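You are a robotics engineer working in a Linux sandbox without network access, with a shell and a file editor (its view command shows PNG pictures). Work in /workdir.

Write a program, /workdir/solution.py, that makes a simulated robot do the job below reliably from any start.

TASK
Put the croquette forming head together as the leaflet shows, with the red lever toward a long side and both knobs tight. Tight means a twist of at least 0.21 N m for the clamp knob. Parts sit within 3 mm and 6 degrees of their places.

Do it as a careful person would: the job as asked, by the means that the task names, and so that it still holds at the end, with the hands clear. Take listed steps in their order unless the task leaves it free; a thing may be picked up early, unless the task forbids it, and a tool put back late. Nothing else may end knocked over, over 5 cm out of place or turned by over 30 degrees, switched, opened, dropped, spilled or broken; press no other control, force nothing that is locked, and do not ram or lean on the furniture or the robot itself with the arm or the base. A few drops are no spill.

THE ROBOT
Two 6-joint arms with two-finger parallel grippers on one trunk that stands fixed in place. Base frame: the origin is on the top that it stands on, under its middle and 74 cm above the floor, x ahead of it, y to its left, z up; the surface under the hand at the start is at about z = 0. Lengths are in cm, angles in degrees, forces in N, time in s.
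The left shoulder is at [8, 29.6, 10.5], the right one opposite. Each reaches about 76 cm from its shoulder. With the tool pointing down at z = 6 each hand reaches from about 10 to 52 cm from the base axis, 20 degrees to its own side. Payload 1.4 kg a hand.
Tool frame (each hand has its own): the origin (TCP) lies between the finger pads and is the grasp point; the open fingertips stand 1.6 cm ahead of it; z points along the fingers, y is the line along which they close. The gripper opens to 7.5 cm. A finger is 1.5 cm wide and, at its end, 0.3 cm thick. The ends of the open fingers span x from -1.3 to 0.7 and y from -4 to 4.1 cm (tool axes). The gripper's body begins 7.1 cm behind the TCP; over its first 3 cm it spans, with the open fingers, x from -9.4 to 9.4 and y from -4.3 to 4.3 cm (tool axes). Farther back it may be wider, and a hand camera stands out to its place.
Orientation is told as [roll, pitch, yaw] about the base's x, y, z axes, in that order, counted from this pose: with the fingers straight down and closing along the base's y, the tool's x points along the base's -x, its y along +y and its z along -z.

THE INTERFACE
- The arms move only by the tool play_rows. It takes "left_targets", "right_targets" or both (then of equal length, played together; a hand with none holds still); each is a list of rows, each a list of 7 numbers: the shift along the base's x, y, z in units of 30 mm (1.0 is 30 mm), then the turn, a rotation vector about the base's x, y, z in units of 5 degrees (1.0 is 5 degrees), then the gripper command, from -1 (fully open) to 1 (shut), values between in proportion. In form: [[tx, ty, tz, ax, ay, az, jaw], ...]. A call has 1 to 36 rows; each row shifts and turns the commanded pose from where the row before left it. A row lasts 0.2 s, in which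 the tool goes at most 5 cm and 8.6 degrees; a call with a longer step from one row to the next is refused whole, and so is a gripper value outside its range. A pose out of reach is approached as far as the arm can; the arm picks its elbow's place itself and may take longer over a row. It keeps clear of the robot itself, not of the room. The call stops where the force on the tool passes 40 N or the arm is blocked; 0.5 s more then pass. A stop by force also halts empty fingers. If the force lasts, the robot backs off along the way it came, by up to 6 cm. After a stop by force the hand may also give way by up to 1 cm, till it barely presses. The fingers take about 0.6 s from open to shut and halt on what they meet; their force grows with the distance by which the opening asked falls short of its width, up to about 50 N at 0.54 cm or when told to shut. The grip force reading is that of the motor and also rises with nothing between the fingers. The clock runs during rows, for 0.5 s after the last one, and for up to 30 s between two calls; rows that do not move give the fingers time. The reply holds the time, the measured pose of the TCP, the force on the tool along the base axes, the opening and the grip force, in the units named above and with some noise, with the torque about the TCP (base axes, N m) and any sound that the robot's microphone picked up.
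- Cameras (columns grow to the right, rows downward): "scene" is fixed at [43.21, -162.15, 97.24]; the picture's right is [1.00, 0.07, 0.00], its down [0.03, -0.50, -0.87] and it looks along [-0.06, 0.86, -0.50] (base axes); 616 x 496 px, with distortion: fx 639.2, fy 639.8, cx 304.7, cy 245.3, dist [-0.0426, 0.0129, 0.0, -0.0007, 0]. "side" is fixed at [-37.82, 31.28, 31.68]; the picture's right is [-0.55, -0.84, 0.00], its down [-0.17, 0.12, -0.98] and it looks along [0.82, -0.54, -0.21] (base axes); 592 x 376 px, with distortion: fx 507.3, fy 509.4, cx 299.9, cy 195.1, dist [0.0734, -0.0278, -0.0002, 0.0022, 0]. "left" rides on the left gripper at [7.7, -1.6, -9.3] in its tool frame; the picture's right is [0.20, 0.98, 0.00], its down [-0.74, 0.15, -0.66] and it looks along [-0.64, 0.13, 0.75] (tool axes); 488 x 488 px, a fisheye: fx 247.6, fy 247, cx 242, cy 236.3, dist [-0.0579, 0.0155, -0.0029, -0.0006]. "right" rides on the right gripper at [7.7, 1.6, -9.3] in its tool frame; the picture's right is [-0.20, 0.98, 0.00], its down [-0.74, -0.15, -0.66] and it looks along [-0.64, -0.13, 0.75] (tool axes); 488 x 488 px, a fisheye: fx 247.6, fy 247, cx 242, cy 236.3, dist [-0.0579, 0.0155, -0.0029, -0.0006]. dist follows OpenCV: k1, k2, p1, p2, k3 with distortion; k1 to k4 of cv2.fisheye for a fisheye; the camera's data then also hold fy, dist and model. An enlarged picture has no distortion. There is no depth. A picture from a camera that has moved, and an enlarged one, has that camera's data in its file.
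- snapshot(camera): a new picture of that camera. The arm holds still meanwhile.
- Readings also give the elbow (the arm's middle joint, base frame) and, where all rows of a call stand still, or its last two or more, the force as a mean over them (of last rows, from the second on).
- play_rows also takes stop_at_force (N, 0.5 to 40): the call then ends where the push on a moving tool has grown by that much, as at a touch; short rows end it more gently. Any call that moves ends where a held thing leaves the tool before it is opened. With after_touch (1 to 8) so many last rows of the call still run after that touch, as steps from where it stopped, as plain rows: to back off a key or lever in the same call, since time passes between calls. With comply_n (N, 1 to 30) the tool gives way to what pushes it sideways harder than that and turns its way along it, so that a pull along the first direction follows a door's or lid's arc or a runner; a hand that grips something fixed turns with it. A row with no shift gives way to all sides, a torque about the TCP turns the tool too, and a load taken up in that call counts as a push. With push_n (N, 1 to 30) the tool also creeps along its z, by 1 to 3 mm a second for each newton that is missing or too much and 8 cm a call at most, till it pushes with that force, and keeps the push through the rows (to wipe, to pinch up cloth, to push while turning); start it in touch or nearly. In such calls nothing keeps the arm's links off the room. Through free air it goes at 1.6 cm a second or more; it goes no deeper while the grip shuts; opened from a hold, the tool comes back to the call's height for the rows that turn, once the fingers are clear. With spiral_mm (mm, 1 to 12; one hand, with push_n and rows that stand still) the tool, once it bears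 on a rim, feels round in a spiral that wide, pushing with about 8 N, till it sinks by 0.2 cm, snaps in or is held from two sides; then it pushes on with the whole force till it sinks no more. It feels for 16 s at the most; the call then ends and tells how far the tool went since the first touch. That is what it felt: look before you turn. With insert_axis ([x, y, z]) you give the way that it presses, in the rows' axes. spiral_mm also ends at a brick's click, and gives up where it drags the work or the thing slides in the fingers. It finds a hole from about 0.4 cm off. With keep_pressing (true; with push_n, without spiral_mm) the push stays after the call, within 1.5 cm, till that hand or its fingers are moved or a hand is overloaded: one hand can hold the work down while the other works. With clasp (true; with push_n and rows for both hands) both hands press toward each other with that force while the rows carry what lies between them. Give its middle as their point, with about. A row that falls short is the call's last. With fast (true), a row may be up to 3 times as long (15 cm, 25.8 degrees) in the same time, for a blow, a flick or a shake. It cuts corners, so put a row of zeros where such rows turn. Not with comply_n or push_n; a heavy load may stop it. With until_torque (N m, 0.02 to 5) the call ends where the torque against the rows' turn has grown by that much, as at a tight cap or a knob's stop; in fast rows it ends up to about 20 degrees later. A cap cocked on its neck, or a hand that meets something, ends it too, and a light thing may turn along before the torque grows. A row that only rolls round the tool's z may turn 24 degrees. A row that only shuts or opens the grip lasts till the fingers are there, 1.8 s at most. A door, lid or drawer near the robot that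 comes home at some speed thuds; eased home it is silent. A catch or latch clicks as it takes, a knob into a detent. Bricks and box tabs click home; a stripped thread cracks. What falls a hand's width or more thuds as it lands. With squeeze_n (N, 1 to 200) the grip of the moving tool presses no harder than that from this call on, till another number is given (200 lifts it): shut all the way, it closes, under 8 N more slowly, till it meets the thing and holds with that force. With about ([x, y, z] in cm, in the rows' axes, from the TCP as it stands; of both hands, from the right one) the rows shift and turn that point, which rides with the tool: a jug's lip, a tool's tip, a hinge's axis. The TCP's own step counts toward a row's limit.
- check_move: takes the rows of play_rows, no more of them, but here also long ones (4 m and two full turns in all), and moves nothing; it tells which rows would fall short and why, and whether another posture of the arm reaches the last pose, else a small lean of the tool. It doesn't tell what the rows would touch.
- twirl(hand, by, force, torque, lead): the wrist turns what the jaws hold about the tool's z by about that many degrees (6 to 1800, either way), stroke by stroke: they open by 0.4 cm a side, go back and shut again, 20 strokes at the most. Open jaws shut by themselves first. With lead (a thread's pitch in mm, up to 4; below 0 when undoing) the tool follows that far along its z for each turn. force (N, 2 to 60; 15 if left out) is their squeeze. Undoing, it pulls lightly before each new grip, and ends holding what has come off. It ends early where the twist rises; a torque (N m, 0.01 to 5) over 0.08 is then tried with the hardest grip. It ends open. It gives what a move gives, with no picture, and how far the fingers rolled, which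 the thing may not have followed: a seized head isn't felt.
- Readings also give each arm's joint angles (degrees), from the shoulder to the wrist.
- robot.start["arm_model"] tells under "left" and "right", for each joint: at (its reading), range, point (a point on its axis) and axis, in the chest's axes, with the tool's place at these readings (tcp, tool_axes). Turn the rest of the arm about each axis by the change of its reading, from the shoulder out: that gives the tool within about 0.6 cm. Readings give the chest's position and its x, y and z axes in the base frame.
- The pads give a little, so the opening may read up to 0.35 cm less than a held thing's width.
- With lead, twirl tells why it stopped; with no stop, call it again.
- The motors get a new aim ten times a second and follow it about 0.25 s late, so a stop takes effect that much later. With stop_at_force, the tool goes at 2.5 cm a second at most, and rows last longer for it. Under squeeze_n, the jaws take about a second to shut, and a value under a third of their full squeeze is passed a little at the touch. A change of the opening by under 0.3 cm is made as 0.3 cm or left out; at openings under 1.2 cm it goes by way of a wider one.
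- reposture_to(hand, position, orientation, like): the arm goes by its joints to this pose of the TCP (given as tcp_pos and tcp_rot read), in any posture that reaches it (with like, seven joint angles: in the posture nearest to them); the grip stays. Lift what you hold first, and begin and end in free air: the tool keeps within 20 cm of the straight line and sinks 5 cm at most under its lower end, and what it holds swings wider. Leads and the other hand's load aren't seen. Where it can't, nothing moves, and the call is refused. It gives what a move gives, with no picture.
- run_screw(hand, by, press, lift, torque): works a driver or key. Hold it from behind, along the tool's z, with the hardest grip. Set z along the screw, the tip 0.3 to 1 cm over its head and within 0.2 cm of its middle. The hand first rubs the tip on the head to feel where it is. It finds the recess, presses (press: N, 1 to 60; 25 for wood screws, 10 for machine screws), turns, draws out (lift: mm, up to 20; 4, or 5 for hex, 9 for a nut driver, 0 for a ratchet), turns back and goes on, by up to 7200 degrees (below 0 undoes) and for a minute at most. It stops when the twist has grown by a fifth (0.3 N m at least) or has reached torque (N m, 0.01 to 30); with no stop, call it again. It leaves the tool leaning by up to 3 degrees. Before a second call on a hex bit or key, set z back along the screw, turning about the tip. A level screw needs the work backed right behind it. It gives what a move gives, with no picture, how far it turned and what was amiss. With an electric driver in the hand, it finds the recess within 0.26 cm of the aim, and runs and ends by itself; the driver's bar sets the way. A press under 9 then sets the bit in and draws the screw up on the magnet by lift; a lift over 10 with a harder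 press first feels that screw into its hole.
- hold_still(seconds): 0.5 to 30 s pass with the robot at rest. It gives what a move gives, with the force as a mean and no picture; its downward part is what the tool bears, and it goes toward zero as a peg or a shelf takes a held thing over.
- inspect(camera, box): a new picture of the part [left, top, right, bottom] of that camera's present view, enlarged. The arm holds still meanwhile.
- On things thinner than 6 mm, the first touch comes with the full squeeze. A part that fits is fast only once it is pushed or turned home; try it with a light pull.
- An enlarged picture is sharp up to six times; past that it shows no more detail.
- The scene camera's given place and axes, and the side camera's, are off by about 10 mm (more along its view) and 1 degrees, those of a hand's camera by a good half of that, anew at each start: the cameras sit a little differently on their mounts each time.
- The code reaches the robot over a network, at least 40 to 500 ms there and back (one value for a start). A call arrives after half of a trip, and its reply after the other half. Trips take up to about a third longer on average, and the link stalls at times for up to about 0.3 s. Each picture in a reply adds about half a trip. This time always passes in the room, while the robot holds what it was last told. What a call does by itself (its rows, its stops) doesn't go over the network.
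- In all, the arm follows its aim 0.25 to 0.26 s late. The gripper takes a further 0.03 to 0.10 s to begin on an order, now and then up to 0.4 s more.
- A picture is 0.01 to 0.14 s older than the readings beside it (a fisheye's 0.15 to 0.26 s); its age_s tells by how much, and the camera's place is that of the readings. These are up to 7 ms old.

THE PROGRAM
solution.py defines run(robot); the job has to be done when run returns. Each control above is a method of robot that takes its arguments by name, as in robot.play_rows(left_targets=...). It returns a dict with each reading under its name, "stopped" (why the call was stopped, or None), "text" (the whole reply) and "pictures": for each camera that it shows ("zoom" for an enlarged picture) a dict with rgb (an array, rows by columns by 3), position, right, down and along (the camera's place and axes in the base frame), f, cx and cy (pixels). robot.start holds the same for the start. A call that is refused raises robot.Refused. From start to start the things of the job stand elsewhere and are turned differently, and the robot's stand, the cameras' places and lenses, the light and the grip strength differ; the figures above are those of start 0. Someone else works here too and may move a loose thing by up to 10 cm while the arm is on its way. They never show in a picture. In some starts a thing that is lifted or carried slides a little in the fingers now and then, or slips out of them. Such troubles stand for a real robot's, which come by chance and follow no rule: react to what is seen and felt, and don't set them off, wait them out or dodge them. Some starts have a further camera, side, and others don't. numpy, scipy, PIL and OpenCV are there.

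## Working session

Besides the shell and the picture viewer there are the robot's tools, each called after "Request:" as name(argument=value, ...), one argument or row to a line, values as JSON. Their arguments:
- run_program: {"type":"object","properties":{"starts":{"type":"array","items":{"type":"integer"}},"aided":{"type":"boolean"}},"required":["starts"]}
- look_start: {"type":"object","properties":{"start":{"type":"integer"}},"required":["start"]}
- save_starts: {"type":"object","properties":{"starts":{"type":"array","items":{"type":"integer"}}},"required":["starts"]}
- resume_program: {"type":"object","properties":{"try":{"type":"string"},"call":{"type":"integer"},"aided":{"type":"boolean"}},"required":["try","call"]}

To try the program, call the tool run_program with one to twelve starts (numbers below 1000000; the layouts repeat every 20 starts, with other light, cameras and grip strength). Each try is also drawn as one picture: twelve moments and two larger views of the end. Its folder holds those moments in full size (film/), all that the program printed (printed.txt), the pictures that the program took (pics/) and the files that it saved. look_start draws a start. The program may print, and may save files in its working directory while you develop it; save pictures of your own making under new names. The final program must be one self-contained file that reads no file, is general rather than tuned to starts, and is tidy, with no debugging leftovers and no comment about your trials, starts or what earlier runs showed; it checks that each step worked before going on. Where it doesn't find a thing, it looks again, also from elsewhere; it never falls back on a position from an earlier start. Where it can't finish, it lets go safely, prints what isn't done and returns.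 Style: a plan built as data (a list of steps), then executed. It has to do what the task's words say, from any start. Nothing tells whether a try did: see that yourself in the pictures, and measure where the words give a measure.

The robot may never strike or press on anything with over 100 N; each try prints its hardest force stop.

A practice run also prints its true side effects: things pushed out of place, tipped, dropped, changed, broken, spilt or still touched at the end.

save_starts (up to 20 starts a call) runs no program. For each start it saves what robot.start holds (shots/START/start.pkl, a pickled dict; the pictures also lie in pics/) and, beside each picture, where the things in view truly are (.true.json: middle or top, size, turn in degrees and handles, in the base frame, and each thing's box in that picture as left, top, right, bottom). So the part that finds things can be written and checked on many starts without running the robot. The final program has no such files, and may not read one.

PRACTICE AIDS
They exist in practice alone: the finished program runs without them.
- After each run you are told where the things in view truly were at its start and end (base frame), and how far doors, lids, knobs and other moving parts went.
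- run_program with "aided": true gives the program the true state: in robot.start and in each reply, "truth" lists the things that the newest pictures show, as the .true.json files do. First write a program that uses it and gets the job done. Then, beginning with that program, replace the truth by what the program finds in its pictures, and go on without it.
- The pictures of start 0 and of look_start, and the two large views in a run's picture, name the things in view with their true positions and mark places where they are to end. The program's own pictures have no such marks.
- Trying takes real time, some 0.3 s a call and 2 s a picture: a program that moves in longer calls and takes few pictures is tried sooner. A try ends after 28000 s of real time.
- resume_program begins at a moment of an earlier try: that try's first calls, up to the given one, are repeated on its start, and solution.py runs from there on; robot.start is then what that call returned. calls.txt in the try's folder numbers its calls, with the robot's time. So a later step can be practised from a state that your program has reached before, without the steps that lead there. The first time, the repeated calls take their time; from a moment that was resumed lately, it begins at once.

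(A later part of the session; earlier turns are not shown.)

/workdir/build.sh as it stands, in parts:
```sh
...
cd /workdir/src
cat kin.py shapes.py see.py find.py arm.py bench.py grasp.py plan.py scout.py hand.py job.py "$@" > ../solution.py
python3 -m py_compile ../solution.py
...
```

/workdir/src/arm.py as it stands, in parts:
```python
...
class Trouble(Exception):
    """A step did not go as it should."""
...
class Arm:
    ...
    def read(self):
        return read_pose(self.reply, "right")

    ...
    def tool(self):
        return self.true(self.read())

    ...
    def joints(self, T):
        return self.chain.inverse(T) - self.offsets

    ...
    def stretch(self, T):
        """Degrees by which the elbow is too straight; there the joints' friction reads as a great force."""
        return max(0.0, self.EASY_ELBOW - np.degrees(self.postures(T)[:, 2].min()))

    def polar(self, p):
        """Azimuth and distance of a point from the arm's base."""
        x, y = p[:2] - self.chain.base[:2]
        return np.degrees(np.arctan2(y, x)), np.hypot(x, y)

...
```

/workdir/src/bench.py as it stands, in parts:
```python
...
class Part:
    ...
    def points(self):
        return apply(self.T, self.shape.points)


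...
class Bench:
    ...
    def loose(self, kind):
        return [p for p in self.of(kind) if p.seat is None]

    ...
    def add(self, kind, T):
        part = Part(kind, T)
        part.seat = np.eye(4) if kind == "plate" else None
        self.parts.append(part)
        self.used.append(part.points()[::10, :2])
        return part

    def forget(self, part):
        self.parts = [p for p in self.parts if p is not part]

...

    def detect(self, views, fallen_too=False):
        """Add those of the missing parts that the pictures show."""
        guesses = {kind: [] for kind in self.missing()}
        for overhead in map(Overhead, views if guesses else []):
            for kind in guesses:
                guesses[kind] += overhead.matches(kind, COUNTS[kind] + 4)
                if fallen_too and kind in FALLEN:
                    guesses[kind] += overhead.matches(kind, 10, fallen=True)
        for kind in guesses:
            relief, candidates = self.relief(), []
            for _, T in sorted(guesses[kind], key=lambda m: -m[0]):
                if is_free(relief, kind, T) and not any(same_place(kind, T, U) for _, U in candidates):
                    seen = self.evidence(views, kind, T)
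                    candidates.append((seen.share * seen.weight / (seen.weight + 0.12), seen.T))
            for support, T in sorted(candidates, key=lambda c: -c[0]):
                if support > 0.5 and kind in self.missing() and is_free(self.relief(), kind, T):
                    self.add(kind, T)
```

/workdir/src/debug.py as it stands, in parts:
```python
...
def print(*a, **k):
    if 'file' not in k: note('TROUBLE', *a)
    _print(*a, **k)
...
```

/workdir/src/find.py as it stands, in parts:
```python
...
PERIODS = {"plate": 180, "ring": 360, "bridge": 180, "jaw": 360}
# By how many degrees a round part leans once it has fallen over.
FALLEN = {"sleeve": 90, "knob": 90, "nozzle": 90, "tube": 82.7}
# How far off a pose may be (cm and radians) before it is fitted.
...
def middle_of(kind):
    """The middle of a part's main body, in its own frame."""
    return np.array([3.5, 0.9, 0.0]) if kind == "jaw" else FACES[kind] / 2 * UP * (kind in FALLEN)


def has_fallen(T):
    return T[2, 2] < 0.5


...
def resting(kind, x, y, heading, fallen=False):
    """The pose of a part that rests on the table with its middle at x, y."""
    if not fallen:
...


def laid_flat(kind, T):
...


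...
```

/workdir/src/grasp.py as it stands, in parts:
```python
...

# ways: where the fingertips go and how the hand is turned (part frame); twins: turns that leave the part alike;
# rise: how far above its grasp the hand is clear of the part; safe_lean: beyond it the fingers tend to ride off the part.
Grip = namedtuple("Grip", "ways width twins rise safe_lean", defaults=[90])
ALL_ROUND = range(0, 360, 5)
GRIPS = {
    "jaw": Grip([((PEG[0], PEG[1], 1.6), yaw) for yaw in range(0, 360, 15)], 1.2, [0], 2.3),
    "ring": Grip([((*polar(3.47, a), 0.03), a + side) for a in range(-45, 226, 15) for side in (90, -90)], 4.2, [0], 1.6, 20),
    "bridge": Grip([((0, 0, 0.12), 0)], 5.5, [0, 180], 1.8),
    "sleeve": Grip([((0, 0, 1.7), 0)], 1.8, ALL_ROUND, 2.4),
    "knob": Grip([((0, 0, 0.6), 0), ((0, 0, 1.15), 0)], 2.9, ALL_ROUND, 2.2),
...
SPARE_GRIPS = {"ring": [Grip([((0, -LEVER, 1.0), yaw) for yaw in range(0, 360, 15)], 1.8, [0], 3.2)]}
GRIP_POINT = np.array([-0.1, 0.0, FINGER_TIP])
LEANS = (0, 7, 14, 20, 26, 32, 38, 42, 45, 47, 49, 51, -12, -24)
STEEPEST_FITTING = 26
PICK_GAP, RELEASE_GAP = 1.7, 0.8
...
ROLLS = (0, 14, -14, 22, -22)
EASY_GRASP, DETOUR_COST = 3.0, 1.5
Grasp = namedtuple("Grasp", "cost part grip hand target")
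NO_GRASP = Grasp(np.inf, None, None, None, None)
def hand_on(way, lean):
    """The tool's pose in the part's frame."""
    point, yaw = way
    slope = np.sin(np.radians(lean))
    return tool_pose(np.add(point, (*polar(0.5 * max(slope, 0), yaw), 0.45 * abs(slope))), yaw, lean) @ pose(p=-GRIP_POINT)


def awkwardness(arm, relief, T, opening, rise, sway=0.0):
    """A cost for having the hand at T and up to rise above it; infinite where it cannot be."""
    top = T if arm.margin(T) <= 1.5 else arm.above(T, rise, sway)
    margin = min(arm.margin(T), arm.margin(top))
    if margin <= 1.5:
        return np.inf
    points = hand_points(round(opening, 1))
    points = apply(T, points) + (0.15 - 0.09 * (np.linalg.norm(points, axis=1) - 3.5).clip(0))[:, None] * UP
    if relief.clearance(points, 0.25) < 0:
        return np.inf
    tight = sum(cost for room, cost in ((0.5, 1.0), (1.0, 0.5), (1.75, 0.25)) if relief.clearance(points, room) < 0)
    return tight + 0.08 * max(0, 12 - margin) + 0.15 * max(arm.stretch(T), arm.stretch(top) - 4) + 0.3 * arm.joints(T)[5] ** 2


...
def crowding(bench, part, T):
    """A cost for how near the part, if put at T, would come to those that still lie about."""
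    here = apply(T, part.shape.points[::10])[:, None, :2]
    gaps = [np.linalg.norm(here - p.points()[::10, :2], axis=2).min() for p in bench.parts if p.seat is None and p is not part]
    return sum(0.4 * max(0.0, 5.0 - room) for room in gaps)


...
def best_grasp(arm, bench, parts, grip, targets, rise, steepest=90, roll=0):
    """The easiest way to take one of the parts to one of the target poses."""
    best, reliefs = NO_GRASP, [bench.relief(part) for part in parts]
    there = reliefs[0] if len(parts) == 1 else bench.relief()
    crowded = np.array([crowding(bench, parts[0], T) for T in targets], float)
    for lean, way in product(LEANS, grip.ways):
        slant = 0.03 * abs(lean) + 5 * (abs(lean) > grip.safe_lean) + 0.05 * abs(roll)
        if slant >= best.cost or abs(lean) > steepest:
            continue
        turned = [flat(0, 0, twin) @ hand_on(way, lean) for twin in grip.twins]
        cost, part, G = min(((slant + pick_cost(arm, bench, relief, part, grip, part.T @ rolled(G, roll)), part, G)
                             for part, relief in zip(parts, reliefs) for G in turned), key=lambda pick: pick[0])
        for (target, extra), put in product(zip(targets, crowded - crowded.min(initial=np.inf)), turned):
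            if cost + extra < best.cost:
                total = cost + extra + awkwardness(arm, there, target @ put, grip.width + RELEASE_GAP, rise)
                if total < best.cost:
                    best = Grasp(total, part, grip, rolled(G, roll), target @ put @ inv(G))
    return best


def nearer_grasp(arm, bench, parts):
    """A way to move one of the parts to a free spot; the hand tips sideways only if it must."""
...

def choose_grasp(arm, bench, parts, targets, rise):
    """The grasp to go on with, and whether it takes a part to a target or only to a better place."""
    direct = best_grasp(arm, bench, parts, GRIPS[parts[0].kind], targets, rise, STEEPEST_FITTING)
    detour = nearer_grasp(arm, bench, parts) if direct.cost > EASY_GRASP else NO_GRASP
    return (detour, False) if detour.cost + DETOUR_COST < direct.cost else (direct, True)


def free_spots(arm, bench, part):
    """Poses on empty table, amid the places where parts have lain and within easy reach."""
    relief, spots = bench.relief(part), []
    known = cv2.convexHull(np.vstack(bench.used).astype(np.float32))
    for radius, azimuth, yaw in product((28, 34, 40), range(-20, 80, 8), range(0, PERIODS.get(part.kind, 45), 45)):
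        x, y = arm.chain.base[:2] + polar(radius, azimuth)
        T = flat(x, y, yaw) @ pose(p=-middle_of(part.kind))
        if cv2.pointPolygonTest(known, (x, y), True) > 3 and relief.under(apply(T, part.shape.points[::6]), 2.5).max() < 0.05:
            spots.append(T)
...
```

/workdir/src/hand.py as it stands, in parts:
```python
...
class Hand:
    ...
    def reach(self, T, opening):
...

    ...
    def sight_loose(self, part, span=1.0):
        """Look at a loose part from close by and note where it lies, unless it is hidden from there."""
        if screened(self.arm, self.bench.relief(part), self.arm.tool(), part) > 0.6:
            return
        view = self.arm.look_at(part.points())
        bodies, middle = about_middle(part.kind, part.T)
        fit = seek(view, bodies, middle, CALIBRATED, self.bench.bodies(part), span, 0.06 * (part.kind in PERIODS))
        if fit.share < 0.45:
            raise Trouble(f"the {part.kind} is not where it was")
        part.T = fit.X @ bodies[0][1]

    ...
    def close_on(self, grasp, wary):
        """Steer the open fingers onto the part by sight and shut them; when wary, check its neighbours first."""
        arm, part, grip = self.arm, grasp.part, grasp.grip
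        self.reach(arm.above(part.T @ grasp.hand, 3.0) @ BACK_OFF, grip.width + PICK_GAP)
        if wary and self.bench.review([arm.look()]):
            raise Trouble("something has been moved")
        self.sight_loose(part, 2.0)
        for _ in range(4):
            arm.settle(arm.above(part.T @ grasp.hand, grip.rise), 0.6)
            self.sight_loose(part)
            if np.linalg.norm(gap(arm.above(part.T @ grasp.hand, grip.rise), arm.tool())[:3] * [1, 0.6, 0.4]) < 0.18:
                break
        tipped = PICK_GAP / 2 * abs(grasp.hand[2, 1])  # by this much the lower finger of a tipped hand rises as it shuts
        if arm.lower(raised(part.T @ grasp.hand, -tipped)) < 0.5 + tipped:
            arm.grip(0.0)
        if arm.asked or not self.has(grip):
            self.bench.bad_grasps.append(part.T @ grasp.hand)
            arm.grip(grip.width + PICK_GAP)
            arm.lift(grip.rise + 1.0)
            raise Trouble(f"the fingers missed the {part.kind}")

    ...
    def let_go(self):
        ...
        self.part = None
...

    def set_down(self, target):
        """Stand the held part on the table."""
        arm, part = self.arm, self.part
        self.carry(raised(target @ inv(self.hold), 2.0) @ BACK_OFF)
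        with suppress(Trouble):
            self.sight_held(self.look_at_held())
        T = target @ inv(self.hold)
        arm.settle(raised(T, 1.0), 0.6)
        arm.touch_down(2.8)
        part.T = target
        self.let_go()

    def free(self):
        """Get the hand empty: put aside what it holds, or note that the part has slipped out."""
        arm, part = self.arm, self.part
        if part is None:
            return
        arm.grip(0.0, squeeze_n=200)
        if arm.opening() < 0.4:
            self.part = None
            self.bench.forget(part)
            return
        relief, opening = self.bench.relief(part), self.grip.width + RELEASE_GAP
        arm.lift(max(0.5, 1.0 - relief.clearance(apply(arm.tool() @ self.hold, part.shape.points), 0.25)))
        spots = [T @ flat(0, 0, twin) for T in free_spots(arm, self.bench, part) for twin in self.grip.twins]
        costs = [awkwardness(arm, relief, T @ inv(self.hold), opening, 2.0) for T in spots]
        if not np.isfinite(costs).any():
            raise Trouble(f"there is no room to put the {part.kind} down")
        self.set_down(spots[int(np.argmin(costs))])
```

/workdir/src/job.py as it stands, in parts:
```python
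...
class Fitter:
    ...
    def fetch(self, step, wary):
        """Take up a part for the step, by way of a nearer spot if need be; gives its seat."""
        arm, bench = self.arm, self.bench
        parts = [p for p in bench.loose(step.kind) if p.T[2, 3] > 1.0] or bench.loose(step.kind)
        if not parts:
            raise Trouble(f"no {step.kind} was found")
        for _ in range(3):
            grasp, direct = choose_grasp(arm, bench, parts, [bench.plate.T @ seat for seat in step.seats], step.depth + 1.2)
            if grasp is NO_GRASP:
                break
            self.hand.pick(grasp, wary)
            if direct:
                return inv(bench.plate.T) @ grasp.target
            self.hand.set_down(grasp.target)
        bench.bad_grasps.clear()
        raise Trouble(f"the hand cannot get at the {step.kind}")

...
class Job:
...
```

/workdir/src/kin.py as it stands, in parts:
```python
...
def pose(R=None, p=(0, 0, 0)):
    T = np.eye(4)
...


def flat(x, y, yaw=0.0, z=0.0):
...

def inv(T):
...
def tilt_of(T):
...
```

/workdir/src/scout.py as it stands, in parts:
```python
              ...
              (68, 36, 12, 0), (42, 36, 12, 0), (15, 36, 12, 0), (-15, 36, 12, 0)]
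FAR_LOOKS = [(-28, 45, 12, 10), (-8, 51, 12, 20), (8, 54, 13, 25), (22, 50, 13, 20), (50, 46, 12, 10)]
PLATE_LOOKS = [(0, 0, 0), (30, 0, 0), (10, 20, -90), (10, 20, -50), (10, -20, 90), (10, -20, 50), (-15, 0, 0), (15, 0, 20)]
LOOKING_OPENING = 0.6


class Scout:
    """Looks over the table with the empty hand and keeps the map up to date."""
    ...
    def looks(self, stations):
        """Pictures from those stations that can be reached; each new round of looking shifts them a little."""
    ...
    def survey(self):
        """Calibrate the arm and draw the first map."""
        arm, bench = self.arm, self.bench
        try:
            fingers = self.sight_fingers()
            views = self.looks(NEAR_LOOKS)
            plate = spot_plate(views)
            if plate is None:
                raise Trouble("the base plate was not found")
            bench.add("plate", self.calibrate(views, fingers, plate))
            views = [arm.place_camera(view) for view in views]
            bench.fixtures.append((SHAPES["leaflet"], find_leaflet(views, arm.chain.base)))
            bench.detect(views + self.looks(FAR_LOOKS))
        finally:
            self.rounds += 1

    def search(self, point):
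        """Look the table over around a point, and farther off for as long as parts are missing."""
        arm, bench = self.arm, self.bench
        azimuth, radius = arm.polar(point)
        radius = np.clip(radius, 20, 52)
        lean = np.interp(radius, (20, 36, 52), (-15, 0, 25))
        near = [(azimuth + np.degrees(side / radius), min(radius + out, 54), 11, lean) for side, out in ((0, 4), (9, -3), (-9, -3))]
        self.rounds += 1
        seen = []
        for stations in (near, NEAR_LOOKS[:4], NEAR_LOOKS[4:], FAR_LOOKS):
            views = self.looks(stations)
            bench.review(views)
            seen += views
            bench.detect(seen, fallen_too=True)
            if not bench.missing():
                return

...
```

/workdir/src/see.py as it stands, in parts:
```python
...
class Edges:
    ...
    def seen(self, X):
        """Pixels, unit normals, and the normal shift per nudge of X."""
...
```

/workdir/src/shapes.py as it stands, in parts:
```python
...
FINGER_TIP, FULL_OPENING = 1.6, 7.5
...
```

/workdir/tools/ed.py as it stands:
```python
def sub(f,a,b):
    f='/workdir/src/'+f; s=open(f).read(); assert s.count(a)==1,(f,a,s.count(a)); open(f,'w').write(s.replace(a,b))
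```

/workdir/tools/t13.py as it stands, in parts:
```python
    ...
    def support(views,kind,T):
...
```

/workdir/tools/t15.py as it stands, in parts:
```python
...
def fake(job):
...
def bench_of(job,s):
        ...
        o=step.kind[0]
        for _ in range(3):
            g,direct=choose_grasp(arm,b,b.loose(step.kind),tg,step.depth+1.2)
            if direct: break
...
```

```bash
cd /workdir; cat > /tmp/e.py <<'E'
exec(open('/workdir/tools/ed.py').read())
sub('bench.py','''    def detect(self, views, fallen_too=False):
        """Add those of the missing parts that the pictures show."""''','''    def detect(self, views, least, fallen_too):
        """Add those of the missing parts that the pictures show with at least so much support."""''')
sub('bench.py','(seen.weight + 0.12)','(seen.weight + 0.2)')
sub('bench.py','if support > 0.5 and','if support > least and')
sub('scout.py','LOOKING_OPENING = 0.6\n','LOOKING_OPENING = 0.6\n# The support that a part needs from the pictures while there are more to take, and once there are none.\nCERTAIN, LIKELY = 0.54, 0.43\n')
sub('scout.py','bench.detect(views + self.looks(FAR_LOOKS))','bench.detect(views + self.looks(FAR_LOOKS), LIKELY, fallen_too=False)')
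sub('scout.py','bench.detect(seen, fallen_too=True)','bench.detect(seen, LIKELY if stations is FAR_LOOKS else CERTAIN, fallen_too=True)')
sub('scout.py','(50, 46, 12, 10)]','(46, 46, 12, 10), (70, 45, 12, 10)]')
# ---- grips
sub('grasp.py','''# ways: where the fingertips go and how the hand is turned (part frame); twins: turns that leave the part alike;
# rise: how far above its grasp the hand is clear of the part; safe_lean: beyond it the fingers tend to ride off the part.
Grip = namedtuple("Grip", "ways width twins rise safe_lean", defaults=[90])
''','''# ways: where the fingertips go and how the hand is turned (part frame); twins: turns that leave the part alike;
# rise: how far above its grasp the hand is clear of the part; leans: how the fingers may lean against the part's axis;
# safe_lean: beyond it the fingers tend to ride off the part.
LEANS = (0, 7, 14, 20, 26, 32, 38, 42, 45, 47, 49, 51, -12, -24)
Grip = namedtuple("Grip", "ways width twins rise leans safe_lean", defaults=[LEANS, 90])
''')
sub('grasp.py','4.2, [0], 1.6, 20)','4.2, [0], 1.6, safe_lean=20)')
sub('grasp.py','''GRIP_POINT = np.array([-0.1, 0.0, FINGER_TIP])
LEANS = (0, 7, 14, 20, 26, 32, 38, 42, 45, 47, 49, 51, -12, -24)
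''','''SIDE_LEANS = (-90, 90, -70, 70, -60, 57, 54, -52, -48, -45, -42, -40, -38, -36, -34)
SIDE_GRIPS = {kind: Grip([((0, 0, z), 0)], GRIPS[kind].width, range(0, 360, 15), 3.0, SIDE_LEANS)
              for kind, z in (("sleeve", 2.2), ("knob", 0.8), ("nozzle", 2.1), ("tube", 3.35))}
GRIP_POINT = np.array([-0.1, 0.0, FINGER_TIP])
''')
sub('grasp.py','polar(0.5 * max(slope, 0), yaw)','polar(0.5 * slope, yaw)')
sub('grasp.py','''    return tight + 0.08 * max(0, 12 - margin) + 0.15 * max(arm.stretch(T), arm.stretch(top) - 4) + 0.3 * arm.joints(T)[5] ** 2
''','''    strain = 0.08 * max(0, 12 - margin) + 0.15 * max(arm.stretch(T), arm.stretch(top) - 4)
    return tight + strain + 0.3 * arm.joints(T)[5] ** 2 + 3 * abs(T[2, 1])
''')
sub('grasp.py','''    for lean, way in product(LEANS, grip.ways):
        slant = 0.03 * abs(lean) + 5 * (abs(lean) > grip.safe_lean) + 0.05 * abs(roll)
''','''    for lean, way in product(grip.leans, grip.ways):
        slant = 0.03 * abs(abs(lean) - 90 * has_fallen(parts[0].T)) + 5 * (abs(lean) > grip.safe_lean)
''')
sub('grasp.py','''    return sum(0.4 * max(0.0, 5.0 - room) for room in gaps)''','''    return sum(np.interp(room, (1.0, 2.5, 5.0), (6.0, 1.0, 0.0)) for room in gaps)''')
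sub('grasp.py','''def choose_grasp(arm, bench, parts, targets, rise):
    """The grasp to go on with, and whether it takes a part to a target or only to a better place."""
    direct = best_grasp(arm, bench, parts, GRIPS[parts[0].kind], targets, rise, STEEPEST_FITTING)
    detour = nearer_grasp(arm, bench, parts) if direct.cost > EASY_GRASP else NO_GRASP
    return (detour, False) if detour.cost + DETOUR_COST < direct.cost else (direct, True)


def free_spots(arm, bench, part):
    """Poses on empty table, amid the places where parts have lain and within easy reach."""
    relief, spots = bench.relief(part), []
    known = cv2.convexHull(np.vstack(bench.used).astype(np.float32))
    for radius, azimuth, yaw in product((28, 34, 40), range(-20, 80, 8), range(0, PERIODS.get(part.kind, 45), 45)):
        x, y = arm.chain.base[:2] + polar(radius, azimuth)
        T = flat(x, y, yaw) @ pose(p=-middle_of(part.kind))
''','''def righting_grasp(arm, bench, part):
    """A way to stand a fallen part up, or else to lay it where that can be done."""
    grip = SIDE_GRIPS[part.kind]
    standing, lying = (best_grasp(arm, bench, [part], grip, free_spots(arm, bench, part, fallen), grip.rise)
                       for fallen in (False, True))
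    return standing if standing.cost < lying.cost + RELAYING_COST else lying


def choose_grasp(arm, bench, parts, targets, rise):
    """The grasp to go on with, and whether it takes a part to a target or only to a better place."""
    standing = [part for part in parts if not has_fallen(part.T)]
    if not standing:
        return righting_grasp(arm, bench, parts[0]), False
    direct = best_grasp(arm, bench, standing, GRIPS[parts[0].kind], targets, rise, STEEPEST_FITTING)
    detour = nearer_grasp(arm, bench, standing) if direct.cost > EASY_GRASP else NO_GRASP
    return (detour, False) if detour.cost + DETOUR_COST < direct.cost else (direct, True)


def free_spots(arm, bench, part, fallen=False):
    """Poses on empty table, amid the places where parts have lain and within easy reach; lying, with the foot outward."""
    relief, spots = bench.relief(part), []
    known = cv2.convexHull(np.vstack(bench.used).astype(np.float32))
    for radius, azimuth, yaw in product((28, 34, 40), range(-20, 80, 8), range(0, PERIODS.get(part.kind, 45), 45)):
        x, y = arm.chain.base[:2] + polar(radius, azimuth)
        T = resting(part.kind, x, y, azimuth + 180 if fallen else yaw, fallen)
''')
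sub('grasp.py','EASY_GRASP, DETOUR_COST = 3.0, 1.5','EASY_GRASP, DETOUR_COST, RELAYING_COST = 3.0, 1.5, 5.0')
# ---- hand
sub('hand.py','''span, 0.06 * (part.kind in PERIODS))''','''span)''')
sub('hand.py','''        tipped = PICK_GAP / 2 * abs(grasp.hand[2, 1])''','''        tipped = PICK_GAP / 2 * abs(arm.tool()[2, 1])''')
sub('hand.py','''        part.T = target
        self.let_go()''','''        part.T = laid_flat(part.kind, target)
        self.let_go()''')
sub('hand.py','''        spots = [T @ flat(0, 0, twin) for T in free_spots(arm, self.bench, part) for twin in self.grip.twins]
        costs = [awkwardness(arm, relief, T @ inv(self.hold), opening, 2.0) for T in spots]
        if not np.isfinite(costs).any():
            raise Trouble(f"there is no room to put the {part.kind} down")
        self.set_down(spots[int(np.argmin(costs))])
''','''        for fallen in (False, True)[:1 + (part.kind in FALLEN)]:
            spots = [T @ flat(0, 0, twin) for T in free_spots(arm, self.bench, part, fallen) for twin in self.grip.twins]
            costs = [awkwardness(arm, relief, T @ inv(self.hold), opening, 2.0) for T in spots]
            if np.isfinite(costs).any():
                return self.set_down(spots[int(np.argmin(costs))])
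        raise Trouble(f"there is no room to put the {part.kind} down")
''')
sub('job.py','''        parts = [p for p in bench.loose(step.kind) if p.T[2, 3] > 1.0] or bench.loose(step.kind)''','''        parts = [p for p in bench.loose(step.kind) if p.points()[:, 2].min() > 1.0] or bench.loose(step.kind)''')
sub('job.py','''        for _ in range(3):
            grasp, direct''','''        for _ in range(4):
            grasp, direct''')
E
python3 /tmp/e.py; cat > tools/t24.py <<'E'
# righting planner over places and headings
exec(open('/workdir/tools/t15.py').read().split("if __name__")[0])
job=Job(R);arm=job.arm;fake(job);b=bench_of(job,14)
for p in list(b.parts):
    if p.kind!='plate': b.forget(p)
def d(G): return '%d/y%d/r%d'%(tilt_of(G)*np.sign(-G[2,0]),np.degrees(arm.joints(G)[5]),np.degrees(np.arcsin(G[2,1])))
for kind in sys.argv[1:]:
  for r,az in ((20,40),(34,62),(46,62),(54,-15)):
    for h in (0,60,90,120,180):
        p=b.add(kind,resting(kind,*(arm.chain.base[:2]+polar(r,az)),az+h,True));t=time.time();o=''
        for k in range(3):
            g=righting_grasp(arm,b,p)
            if g is NO_GRASP:o+=' FAIL';break
            o+=' [%.1f %s -> %s r%d]'%(g.cost,d(p.T@g.hand),d(g.target@g.hand),arm.polar(g.target[:3,3])[1]);p.T=laid_flat(kind,g.target)
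            if not has_fallen(p.T):break
        print(kind,r,h,'%.0fs'%(time.time()-t),o,flush=True);b.forget(p)
E
(python3 tools/t24.py tube nozzle > /tmp/o1.txt 2>&1 &  python3 tools/t24.py sleeve knob > /tmp/o2.txt 2>&1; wait); cat /tmp/o1.txt /tmp/o2.txt
```

```text
tube 20 0 4s  [1.3 -25/y0/r0 -> 57/y0/r0 r34]
tube 20 60 4s  [1.1 -25/y-33/r0 -> 57/y0/r0 r34]
tube 20 90 4s  [1.3 -25/y-53/r0 -> 57/y0/r0 r34]
tube 20 120 4s  [1.5 -25/y-77/r0 -> 57/y0/r0 r34]
tube 20 180 7s  [0.0 -7/y0/r0 -> -7/y0/r0 r30] [1.5 34/y0/r0 -> -48/y50/r0 r28]
tube 34 0 2s  FAIL
tube 34 60 4s  [1.9 -29/y-32/r-14 -> 57/y0/r0 r34]
tube 34 90 4s  [1.6 -25/y-66/r0 -> 57/y0/r0 r34]
tube 34 120 9s  [0.3 -7/y53/r0 -> -7/y0/r0 r30] [1.5 34/y0/r0 -> -48/y50/r0 r28]
tube 34 180 5s  [1.5 34/y0/r0 -> -48/y50/r0 r28]
tube 46 0 2s  FAIL
tube 46 60 8s  [1.9 -7/y114/r0 -> -7/y0/r0 r30] [1.5 34/y0/r0 -> -48/y50/r0 r28]
tube 46 90 4s  [2.1 -25/y-72/r0 -> 57/y0/r0 r34]
tube 46 120 7s  [1.9 34/y65/r0 -> -48/y50/r0 r28]
tube 46 180 5s  [1.5 34/y0/r0 -> -48/y50/r0 r28]
tube 54 0 1s  FAIL
tube 54 60 2s  FAIL
tube 54 90 7s  [3.3 37/y103/r14 -> -48/y50/r0 r28]
tube 54 120 8s  [1.9 34/y64/r0 -> -48/y50/r0 r28]
tube 54 180 4s  [1.5 34/y0/r0 -> -48/y50/r0 r28]
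nozzle 20 0 3s  FAIL
nozzle 20 60 6s  [1.4 -35/y-29/r0 -> 54/y0/r0 r34]
nozzle 20 90 5s  [1.3 -35/y-47/r0 -> 54/y0/r0 r34]
nozzle 20 120 5s  [1.5 -35/y-70/r0 -> 54/y0/r0 r34]
nozzle 20 180 7s  [0.0 0/y0/r0 -> 0/y0/r0 r29] [1.7 47/y0/r0 -> -42/y50/r0 r28]
nozzle 34 0 2s  FAIL
nozzle 34 60 9s  [1.9 0/y114/r0 -> 0/y0/r0 r29] [1.7 47/y0/r0 -> -42/y50/r0 r28]
nozzle 34 90 6s  [3.2 -35/y-61/r0 -> 54/y0/r0 r34]
nozzle 34 120 9s  [0.3 0/y55/r0 -> 0/y0/r0 r29] [1.7 47/y0/r0 -> -42/y50/r0 r28]
nozzle 34 180 5s  [1.7 47/y0/r0 -> -42/y50/r0 r28]
nozzle 46 0 1s  FAIL
nozzle 46 60 8s  [2.0 0/y116/r0 -> 0/y0/r0 r29] [1.7 47/y0/r0 -> -42/y50/r0 r28]
nozzle 46 90 5s  [2.3 -35/y-68/r0 -> 54/y0/r0 r34]
nozzle 46 120 7s  [2.1 -35/y-104/r0 -> 54/y0/r0 r34]
nozzle 46 180 6s  [1.7 47/y0/r0 -> -42/y50/r0 r28]
nozzle 54 0 1s  FAIL
nozzle 54 60 2s  FAIL
nozzle 54 90 6s  [6.3 49/y109/r15 -> -42/y50/r0 r28]
nozzle 54 120 8s  [2.0 47/y63/r0 -> -42/y50/r0 r28]
nozzle 54 180 5s  [1.7 47/y0/r0 -> -42/y50/r0 r28]
sleeve 20 0 3s  FAIL
sleeve 20 60 13s  [1.6 0/y111/r0 -> 0/y0/r0 r29] [0.0 0/y0/r0 -> 0/y0/r0 r29] [0.0 0/y0/r0 -> 0/y0/r0 r29]
sleeve 20 90 12s  [0.6 0/y80/r0 -> 0/y0/r0 r29] [0.0 0/y0/r0 -> 0/y0/r0 r29] [0.0 0/y0/r0 -> 0/y0/r0 r29]
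sleeve 20 120 13s  [0.3 0/y52/r0 -> 0/y0/r0 r29] [0.0 0/y0/r0 -> 0/y0/r0 r29] [0.0 0/y0/r0 -> 0/y0/r0 r29]
sleeve 20 180 10s  [0.0 0/y0/r0 -> 0/y0/r0 r29] [0.0 0/y0/r0 -> 0/y0/r0 r29] [0.0 0/y0/r0 -> 0/y0/r0 r29]
sleeve 34 0 2s  FAIL
sleeve 34 60 12s  [1.9 0/y115/r0 -> 0/y0/r0 r29] [0.0 0/y0/r0 -> 0/y0/r0 r29] [0.0 0/y0/r0 -> 0/y0/r0 r29]
sleeve 34 90 14s  [0.7 0/y84/r0 -> 0/y0/r0 r29] [0.0 0/y0/r0 -> 0/y0/r0 r29] [0.0 0/y0/r0 -> 0/y0/r0 r29]
sleeve 34 120 11s  [0.3 0/y55/r0 -> 0/y0/r0 r29] [0.0 0/y0/r0 -> 0/y0/r0 r29] [0.0 0/y0/r0 -> 0/y0/r0 r29]
sleeve 34 180 12s  [0.0 0/y0/r0 -> 0/y0/r0 r29] [0.0 0/y0/r0 -> 0/y0/r0 r29] [0.0 0/y0/r0 -> 0/y0/r0 r29]
sleeve 46 0 1s  FAIL
sleeve 46 60 11s  [2.1 0/y116/r0 -> 0/y0/r0 r29] [0.0 0/y0/r0 -> 0/y0/r0 r29] [0.0 0/y0/r0 -> 0/y0/r0 r29]
sleeve 46 90 14s  [0.7 0/y85/r0 -> 0/y0/r0 r29] [0.0 0/y0/r0 -> 0/y0/r0 r29] [0.0 0/y0/r0 -> 0/y0/r0 r29]
sleeve 46 120 13s  [0.7 0/y56/r0 -> 0/y0/r0 r29] [0.0 0/y0/r0 -> 0/y0/r0 r29] [0.0 0/y0/r0 -> 0/y0/r0 r29]
sleeve 46 180 12s  [0.6 20/y0/r0 -> 20/y0/r0 r35] [0.0 0/y0/r0 -> 0/y0/r0 r29] [0.0 0/y0/r0 -> 0/y0/r0 r29]
sleeve 54 0 1s  FAIL
sleeve 54 60 1s  FAIL
sleeve 54 90 11s  [1.5 -15/y86/r15 -> 0/y0/r0 r29] [0.0 0/y0/r0 -> 0/y0/r0 r29] [0.0 0/y0/r0 -> 0/y0/r0 r29]
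sleeve 54 120 16s  [1.3 29/y63/r0 -> 29/y0/r0 r35] [0.0 0/y0/r0 -> 0/y0/r0 r29] [0.0 0/y0/r0 -> 0/y0/r0 r29]
sleeve 54 180 13s  [0.6 20/y0/r0 -> 20/y0/r0 r35] [0.0 0/y0/r0 -> 0/y0/r0 r29] [0.0 0/y0/r0 -> 0/y0/r0 r29]
knob 20 0 3s  FAIL
knob 20 60 15s  [1.4 0/y109/r0 -> 0/y0/r0 r28] [0.0 0/y0/r0 -> 0/y0/r0 r28] [0.0 0/y0/r0 -> 0/y0/r0 r28]
knob 20 90 15s  [0.6 0/y78/r0 -> 0/y0/r0 r28] [0.0 0/y0/r0 -> 0/y0/r0 r28] [0.0 0/y0/r0 -> 0/y0/r0 r28]
knob 20 120 16s  [0.2 0/y51/r0 -> 0/y0/r0 r28] [0.0 0/y0/r0 -> 0/y0/r0 r28] [0.0 0/y0/r0 -> 0/y0/r0 r28]
knob 20 180 10s  [0.0 0/y0/r0 -> 0/y0/r0 r28] [0.0 0/y0/r0 -> 0/y0/r0 r28] [0.0 0/y0/r0 -> 0/y0/r0 r28]
knob 34 0 1s  FAIL
knob 34 60 11s  [1.8 0/y113/r0 -> 0/y0/r0 r28] [0.0 0/y0/r0 -> 0/y0/r0 r28] [0.0 0/y0/r0 -> 0/y0/r0 r28]
knob 34 90 14s  [0.6 0/y83/r0 -> 0/y0/r0 r28] [0.0 0/y0/r0 -> 0/y0/r0 r28] [0.0 0/y0/r0 -> 0/y0/r0 r28]
knob 34 120 11s  [0.3 0/y54/r0 -> 0/y0/r0 r28] [0.0 0/y0/r0 -> 0/y0/r0 r28] [0.0 0/y0/r0 -> 0/y0/r0 r28]
knob 34 180 11s  [0.0 0/y0/r0 -> 0/y0/r0 r28] [0.0 0/y0/r0 -> 0/y0/r0 r28] [0.0 0/y0/r0 -> 0/y0/r0 r28]
knob 46 0 1s  FAIL
knob 46 60 9s  [2.0 0/y115/r0 -> 0/y0/r0 r28] [0.0 0/y0/r0 -> 0/y0/r0 r28] [0.0 0/y0/r0 -> 0/y0/r0 r28]
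knob 46 90 13s  [0.8 0/y85/r0 -> 0/y0/r0 r28] [0.0 0/y0/r0 -> 0/y0/r0 r28] [0.0 0/y0/r0 -> 0/y0/r0 r28]
knob 46 120 13s  [0.9 0/y55/r0 -> 0/y0/r0 r28] [0.0 0/y0/r0 -> 0/y0/r0 r28] [0.0 0/y0/r0 -> 0/y0/r0 r28]
knob 46 180 13s  [0.6 20/y0/r0 -> 20/y0/r0 r34] [0.0 0/y0/r0 -> 0/y0/r0 r28] [0.0 0/y0/r0 -> 0/y0/r0 r28]
knob 54 0 1s  FAIL
knob 54 60 1s  FAIL
knob 54 90 13s  [1.4 -15/y85/r15 -> 0/y0/r0 r28] [0.0 0/y0/r0 -> 0/y0/r0 r28] [0.0 0/y0/r0 -> 0/y0/r0 r28]
knob 54 120 15s  [1.5 37/y62/r0 -> 37/y0/r0 r34] [0.0 0/y0/r0 -> 0/y0/r0 r28] [0.0 0/y0/r0 -> 0/y0/r0 r28]
knob 54 180 11s  [0.6 20/y0/r0 -> 20/y0/r0 r34] [0.0 0/y0/r0 -> 0/y0/r0 r28] [0.0 0/y0/r0 -> 0/y0/r0 r28]
```

```bash
cd /workdir; cat > /tmp/e.py <<'E'
exec(open('/workdir/tools/ed.py').read())
sub('find.py','FALLEN = {"sleeve": 90, "knob": 90, "nozzle": 90, "tube": 82.7}','FALLEN = {"sleeve": 90, "nozzle": 90, "tube": 82.7}')
sub('find.py','# By how many degrees a round part leans once it has fallen over.','# The parts that can fall over, and by how many degrees they then lean.')
sub('grasp.py','''SIDE_LEANS = (-90, 90, -70, 70, -60, 57, 54, -52, -48, -45, -42, -40, -38, -36, -34)
''','''# For parts that have fallen over; a hand that leans by RIGHTING_LEAN against one clears the table before and after.
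RIGHTING_LEAN = -44
SIDE_LEANS = (-90, 90, -70, 70, -60, 57, 54, -52, -48, RIGHTING_LEAN, -42, -39, -36)
''')
sub('grasp.py','(("sleeve", 2.2), ("knob", 0.8), ("nozzle", 2.1), ("tube", 3.35))','(("sleeve", 2.3), ("nozzle", 2.3), ("tube", 3.2))')
sub('grasp.py','''    grip = SIDE_GRIPS[part.kind]
    standing, lying = (best_grasp(arm, bench, [part], grip, free_spots(arm, bench, part, fallen), grip.rise)
                       for fallen in (False, True))
    return standing if standing.cost < lying.cost + RELAYING_COST else lying
''','''    grip, relief = SIDE_GRIPS[part.kind], bench.relief(part)
    standing = best_grasp(arm, bench, [part], grip, free_spots(arm, bench, part), grip.rise)
    if standing.cost < 2 * EASY_GRASP:
        return standing
    hand = hand_on(grip.ways[0], RIGHTING_LEAN)
    spots = [T for T in free_spots(arm, bench, part, fallen=True)
             if awkwardness(arm, relief, T @ hand, grip.width + PICK_GAP, grip.rise) < 1.0]
    return min(standing, best_grasp(arm, bench, [part], grip, spots, grip.rise), key=lambda grasp: grasp.cost)
''')
sub('grasp.py','EASY_GRASP, DETOUR_COST, RELAYING_COST = 3.0, 1.5, 5.0','EASY_GRASP, DETOUR_COST = 3.0, 1.5')
sub('grasp.py','''    """Poses on empty table, amid the places where parts have lain and within easy reach; lying, with the foot outward."""
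''','''    """Poses on empty table, amid the places where parts have lain and within easy reach."""
''')
sub('grasp.py','''    for radius, azimuth, yaw in product((28, 34, 40), range(-20, 80, 8), range(0, PERIODS.get(part.kind, 45), 45)):
        x, y = arm.chain.base[:2] + polar(radius, azimuth)
        T = resting(part.kind, x, y, azimuth + 180 if fallen else yaw, fallen)
''','''    headings = (110, 180, 250) if fallen else range(0, PERIODS.get(part.kind, 45), 45)
    for radius, azimuth, heading in product((28, 34, 40), range(-20, 80, 8), headings):
        x, y = arm.chain.base[:2] + polar(radius, azimuth)
        T = resting(part.kind, x, y, heading + fallen * azimuth, fallen)
''')
E
python3 /tmp/e.py; (python3 tools/t24.py tube nozzle > /tmp/o1.txt 2>&1 &  python3 tools/t24.py sleeve > /tmp/o2.txt 2>&1; wait); cat /tmp/o1.txt /tmp/o2.txt
```

```text
tube 20 0 2s  [1.3 -25/y0/r0 -> 57/y0/r0 r34]
tube 20 60 2s  [1.1 -25/y-33/r0 -> 57/y0/r0 r34]
tube 20 90 3s  [1.3 -25/y-53/r0 -> 57/y0/r0 r34]
tube 20 120 3s  [1.6 -25/y-78/r0 -> 57/y0/r0 r34]
tube 20 180 1s  FAIL
tube 34 0 1s  FAIL
tube 34 60 2s  [1.8 -25/y-41/r0 -> 57/y0/r0 r34]
tube 34 90 3s  [1.6 -25/y-66/r0 -> 57/y0/r0 r34]
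tube 34 120 3s  FAIL
tube 34 180 3s  [1.5 34/y0/r0 -> -48/y50/r0 r28]
tube 46 0 1s  FAIL
tube 46 60 2s  FAIL
tube 46 90 3s  [2.1 -25/y-72/r0 -> 57/y0/r0 r34]
tube 46 120 4s  [1.9 34/y65/r0 -> -48/y50/r0 r28]
tube 46 180 3s  [1.5 34/y0/r0 -> -48/y50/r0 r28]
tube 54 0 1s  FAIL
tube 54 60 1s  FAIL
tube 54 90 4s  [3.3 37/y103/r14 -> -48/y50/r0 r28]
tube 54 120 4s  [1.9 34/y63/r0 -> -48/y50/r0 r28]
tube 54 180 3s  [1.5 34/y0/r0 -> -48/y50/r0 r28]
nozzle 20 0 1s  FAIL
nozzle 20 60 2s  [1.4 -35/y-29/r0 -> 54/y0/r0 r34]
nozzle 20 90 3s  [1.3 -35/y-46/r0 -> 54/y0/r0 r34]
nozzle 20 120 3s  [1.5 -35/y-69/r0 -> 54/y0/r0 r34]
nozzle 20 180 1s  FAIL
nozzle 34 0 1s  FAIL
nozzle 34 60 2s  FAIL
nozzle 34 90 4s  [3.2 -35/y-61/r0 -> 54/y0/r0 r34]
nozzle 34 120 3s  FAIL
nozzle 34 180 4s  [1.6 45/y0/r0 -> -44/y49/r0 r28]
nozzle 46 0 1s  FAIL
nozzle 46 60 1s  FAIL
nozzle 46 90 3s  [2.6 -35/y-67/r0 -> 54/y0/r0 r34]
nozzle 46 120 4s  [2.0 45/y66/r0 -> -44/y49/r0 r28]
nozzle 46 180 3s  [1.6 45/y0/r0 -> -44/y49/r0 r28]
nozzle 54 0 0s  FAIL
nozzle 54 60 1s  FAIL
nozzle 54 90 3s  [5.5 47/y108/r15 -> -44/y49/r0 r28]
nozzle 54 120 5s  [2.0 45/y63/r0 -> -44/y49/r0 r28]
nozzle 54 180 3s  [1.6 45/y0/r0 -> -44/y49/r0 r28]
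sleeve 20 0 1s  FAIL
sleeve 20 60 2s  FAIL
sleeve 20 90 3s  FAIL
sleeve 20 120 4s  [2.4 45/y95/r0 -> -44/y49/r0 r28]
sleeve 20 180 1s  FAIL
sleeve 34 0 1s  FAIL
sleeve 34 60 2s  FAIL
sleeve 34 90 4s  [3.6 45/y115/r0 -> -44/y49/r0 r28]
sleeve 34 120 2s  FAIL
sleeve 34 180 3s  [1.6 45/y0/r0 -> -44/y49/r0 r28]
sleeve 46 0 1s  FAIL
sleeve 46 60 1s  FAIL
sleeve 46 90 4s  FAIL
sleeve 46 120 4s  [2.0 45/y66/r0 -> -44/y49/r0 r28]
sleeve 46 180 3s  [1.6 45/y0/r0 -> -44/y49/r0 r28]
sleeve 54 0 1s  FAIL
sleeve 54 60 1s  FAIL
sleeve 54 90 1s  FAIL
sleeve 54 120 4s  [2.0 45/y63/r0 -> -44/y49/r0 r28]
sleeve 54 180 3s  [1.6 45/y0/r0 -> -44/y49/r0 r28]
```

```bash
cd /workdir; sed -i 's/Grip(\[((0, 0, z), 0)\]/Grip([((0, 0, z), 180)]/' src/grasp.py; (python3 tools/t24.py tube  > /tmp/o1.txt 2>&1 &  python3 tools/t24.py sleeve > /tmp/o2.txt 2>&1; wait); cat /tmp/o1.txt /tmp/o2.txt
```

```text
tube 20 0 2s  [1.3 -25/y0/r0 -> 57/y0/r0 r34]
tube 20 60 2s  [1.1 -25/y-33/r0 -> 57/y0/r0 r34]
tube 20 90 3s  [1.3 -25/y-53/r0 -> 57/y0/r0 r34]
tube 20 120 3s  [1.6 -25/y-78/r0 -> 57/y0/r0 r34]
tube 20 180 6s  [0.0 -7/y0/r0 -> -7/y0/r0 r30] [1.5 34/y0/r0 -> -48/y50/r0 r28]
tube 34 0 5s  [1.0 7/y0/r0 -> 7/y103/r0 r28] [1.6 -25/y81/r0 -> 57/y0/r0 r34]
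tube 34 60 3s  [1.8 -25/y-41/r0 -> 57/y0/r0 r34]
tube 34 90 3s  [1.6 -25/y-66/r0 -> 57/y0/r0 r34]
tube 34 120 9s  [0.3 -7/y52/r0 -> -7/y0/r0 r30] [1.5 34/y0/r0 -> -48/y50/r0 r28]
tube 34 180 4s  [1.5 34/y0/r0 -> -48/y50/r0 r28]
tube 46 0 5s  [1.0 7/y0/r0 -> 7/y103/r0 r28] [1.6 -25/y81/r0 -> 57/y0/r0 r34]
tube 46 60 7s  [1.4 7/y-56/r0 -> 7/y103/r0 r28] [1.6 -25/y81/r0 -> 57/y0/r0 r34]
tube 46 90 3s  [2.1 -25/y-72/r0 -> 57/y0/r0 r34]
tube 46 120 5s  [1.9 34/y65/r0 -> -48/y50/r0 r28]
tube 46 180 3s  [1.5 34/y0/r0 -> -48/y50/r0 r28]
tube 54 0 1s  FAIL
tube 54 60 5s  [2.7 16/y-53/r-14 -> 7/y103/r0 r28] [1.6 -25/y81/r0 -> 57/y0/r0 r34]
tube 54 90 4s  [3.3 37/y103/r14 -> -48/y50/r0 r28]
tube 54 120 4s  [1.9 34/y63/r0 -> -48/y50/r0 r28]
tube 54 180 3s  [1.5 34/y0/r0 -> -48/y50/r0 r28]
sleeve 20 0 6s  [0.9 0/y0/r0 -> 0/y98/r0 r28] [2.4 45/y-94/r0 -> -44/y49/r0 r28]
sleeve 20 60 9s  [1.1 0/y-48/r0 -> 0/y98/r0 r28] [2.4 45/y-94/r0 -> -44/y49/r0 r28]
sleeve 20 90 8s  [0.6 0/y81/r0 -> 0/y0/r0 r29] [1.6 45/y0/r0 -> -44/y49/r0 r28]
sleeve 20 120 5s  [2.4 45/y95/r0 -> -44/y49/r0 r28]
sleeve 20 180 5s  [0.0 0/y0/r0 -> 0/y0/r0 r29] [1.9 45/y0/r0 -> -44/y49/r0 r28]
sleeve 34 0 7s  [0.9 0/y0/r0 -> 0/y98/r0 r28] [2.4 45/y-94/r0 -> -44/y49/r0 r28]
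sleeve 34 60 9s  [1.1 0/y-52/r0 -> 0/y98/r0 r28] [2.4 45/y-94/r0 -> -44/y49/r0 r28]
sleeve 34 90 4s  [3.6 45/y115/r0 -> -44/y49/r0 r28]
sleeve 34 120 6s  [0.3 0/y55/r0 -> 0/y0/r0 r29] [1.6 45/y0/r0 -> -44/y49/r0 r28]
sleeve 34 180 3s  [1.6 45/y0/r0 -> -44/y49/r0 r28]
sleeve 46 0 1s  FAIL
sleeve 46 60 7s  [1.8 0/y-54/r0 -> 0/y98/r0 r28] [2.4 45/y-94/r0 -> -44/y49/r0 r28]
sleeve 46 90 7s  [0.7 0/y86/r0 -> 0/y0/r0 r29] [1.6 45/y0/r0 -> -44/y49/r0 r28]
sleeve 46 120 4s  [2.0 45/y66/r0 -> -44/y49/r0 r28]
sleeve 46 180 3s  [1.6 45/y0/r0 -> -44/y49/r0 r28]
sleeve 54 0 1s  FAIL
sleeve 54 60 1s  FAIL
sleeve 54 90 7s  [1.5 -14/y86/r15 -> 0/y0/r0 r29] [1.6 45/y0/r0 -> -44/y49/r0 r28]
sleeve 54 120 4s  [2.0 45/y63/r0 -> -44/y49/r0 r28]
sleeve 54 180 3s  [1.6 45/y0/r0 -> -44/y49/r0 r28]
```

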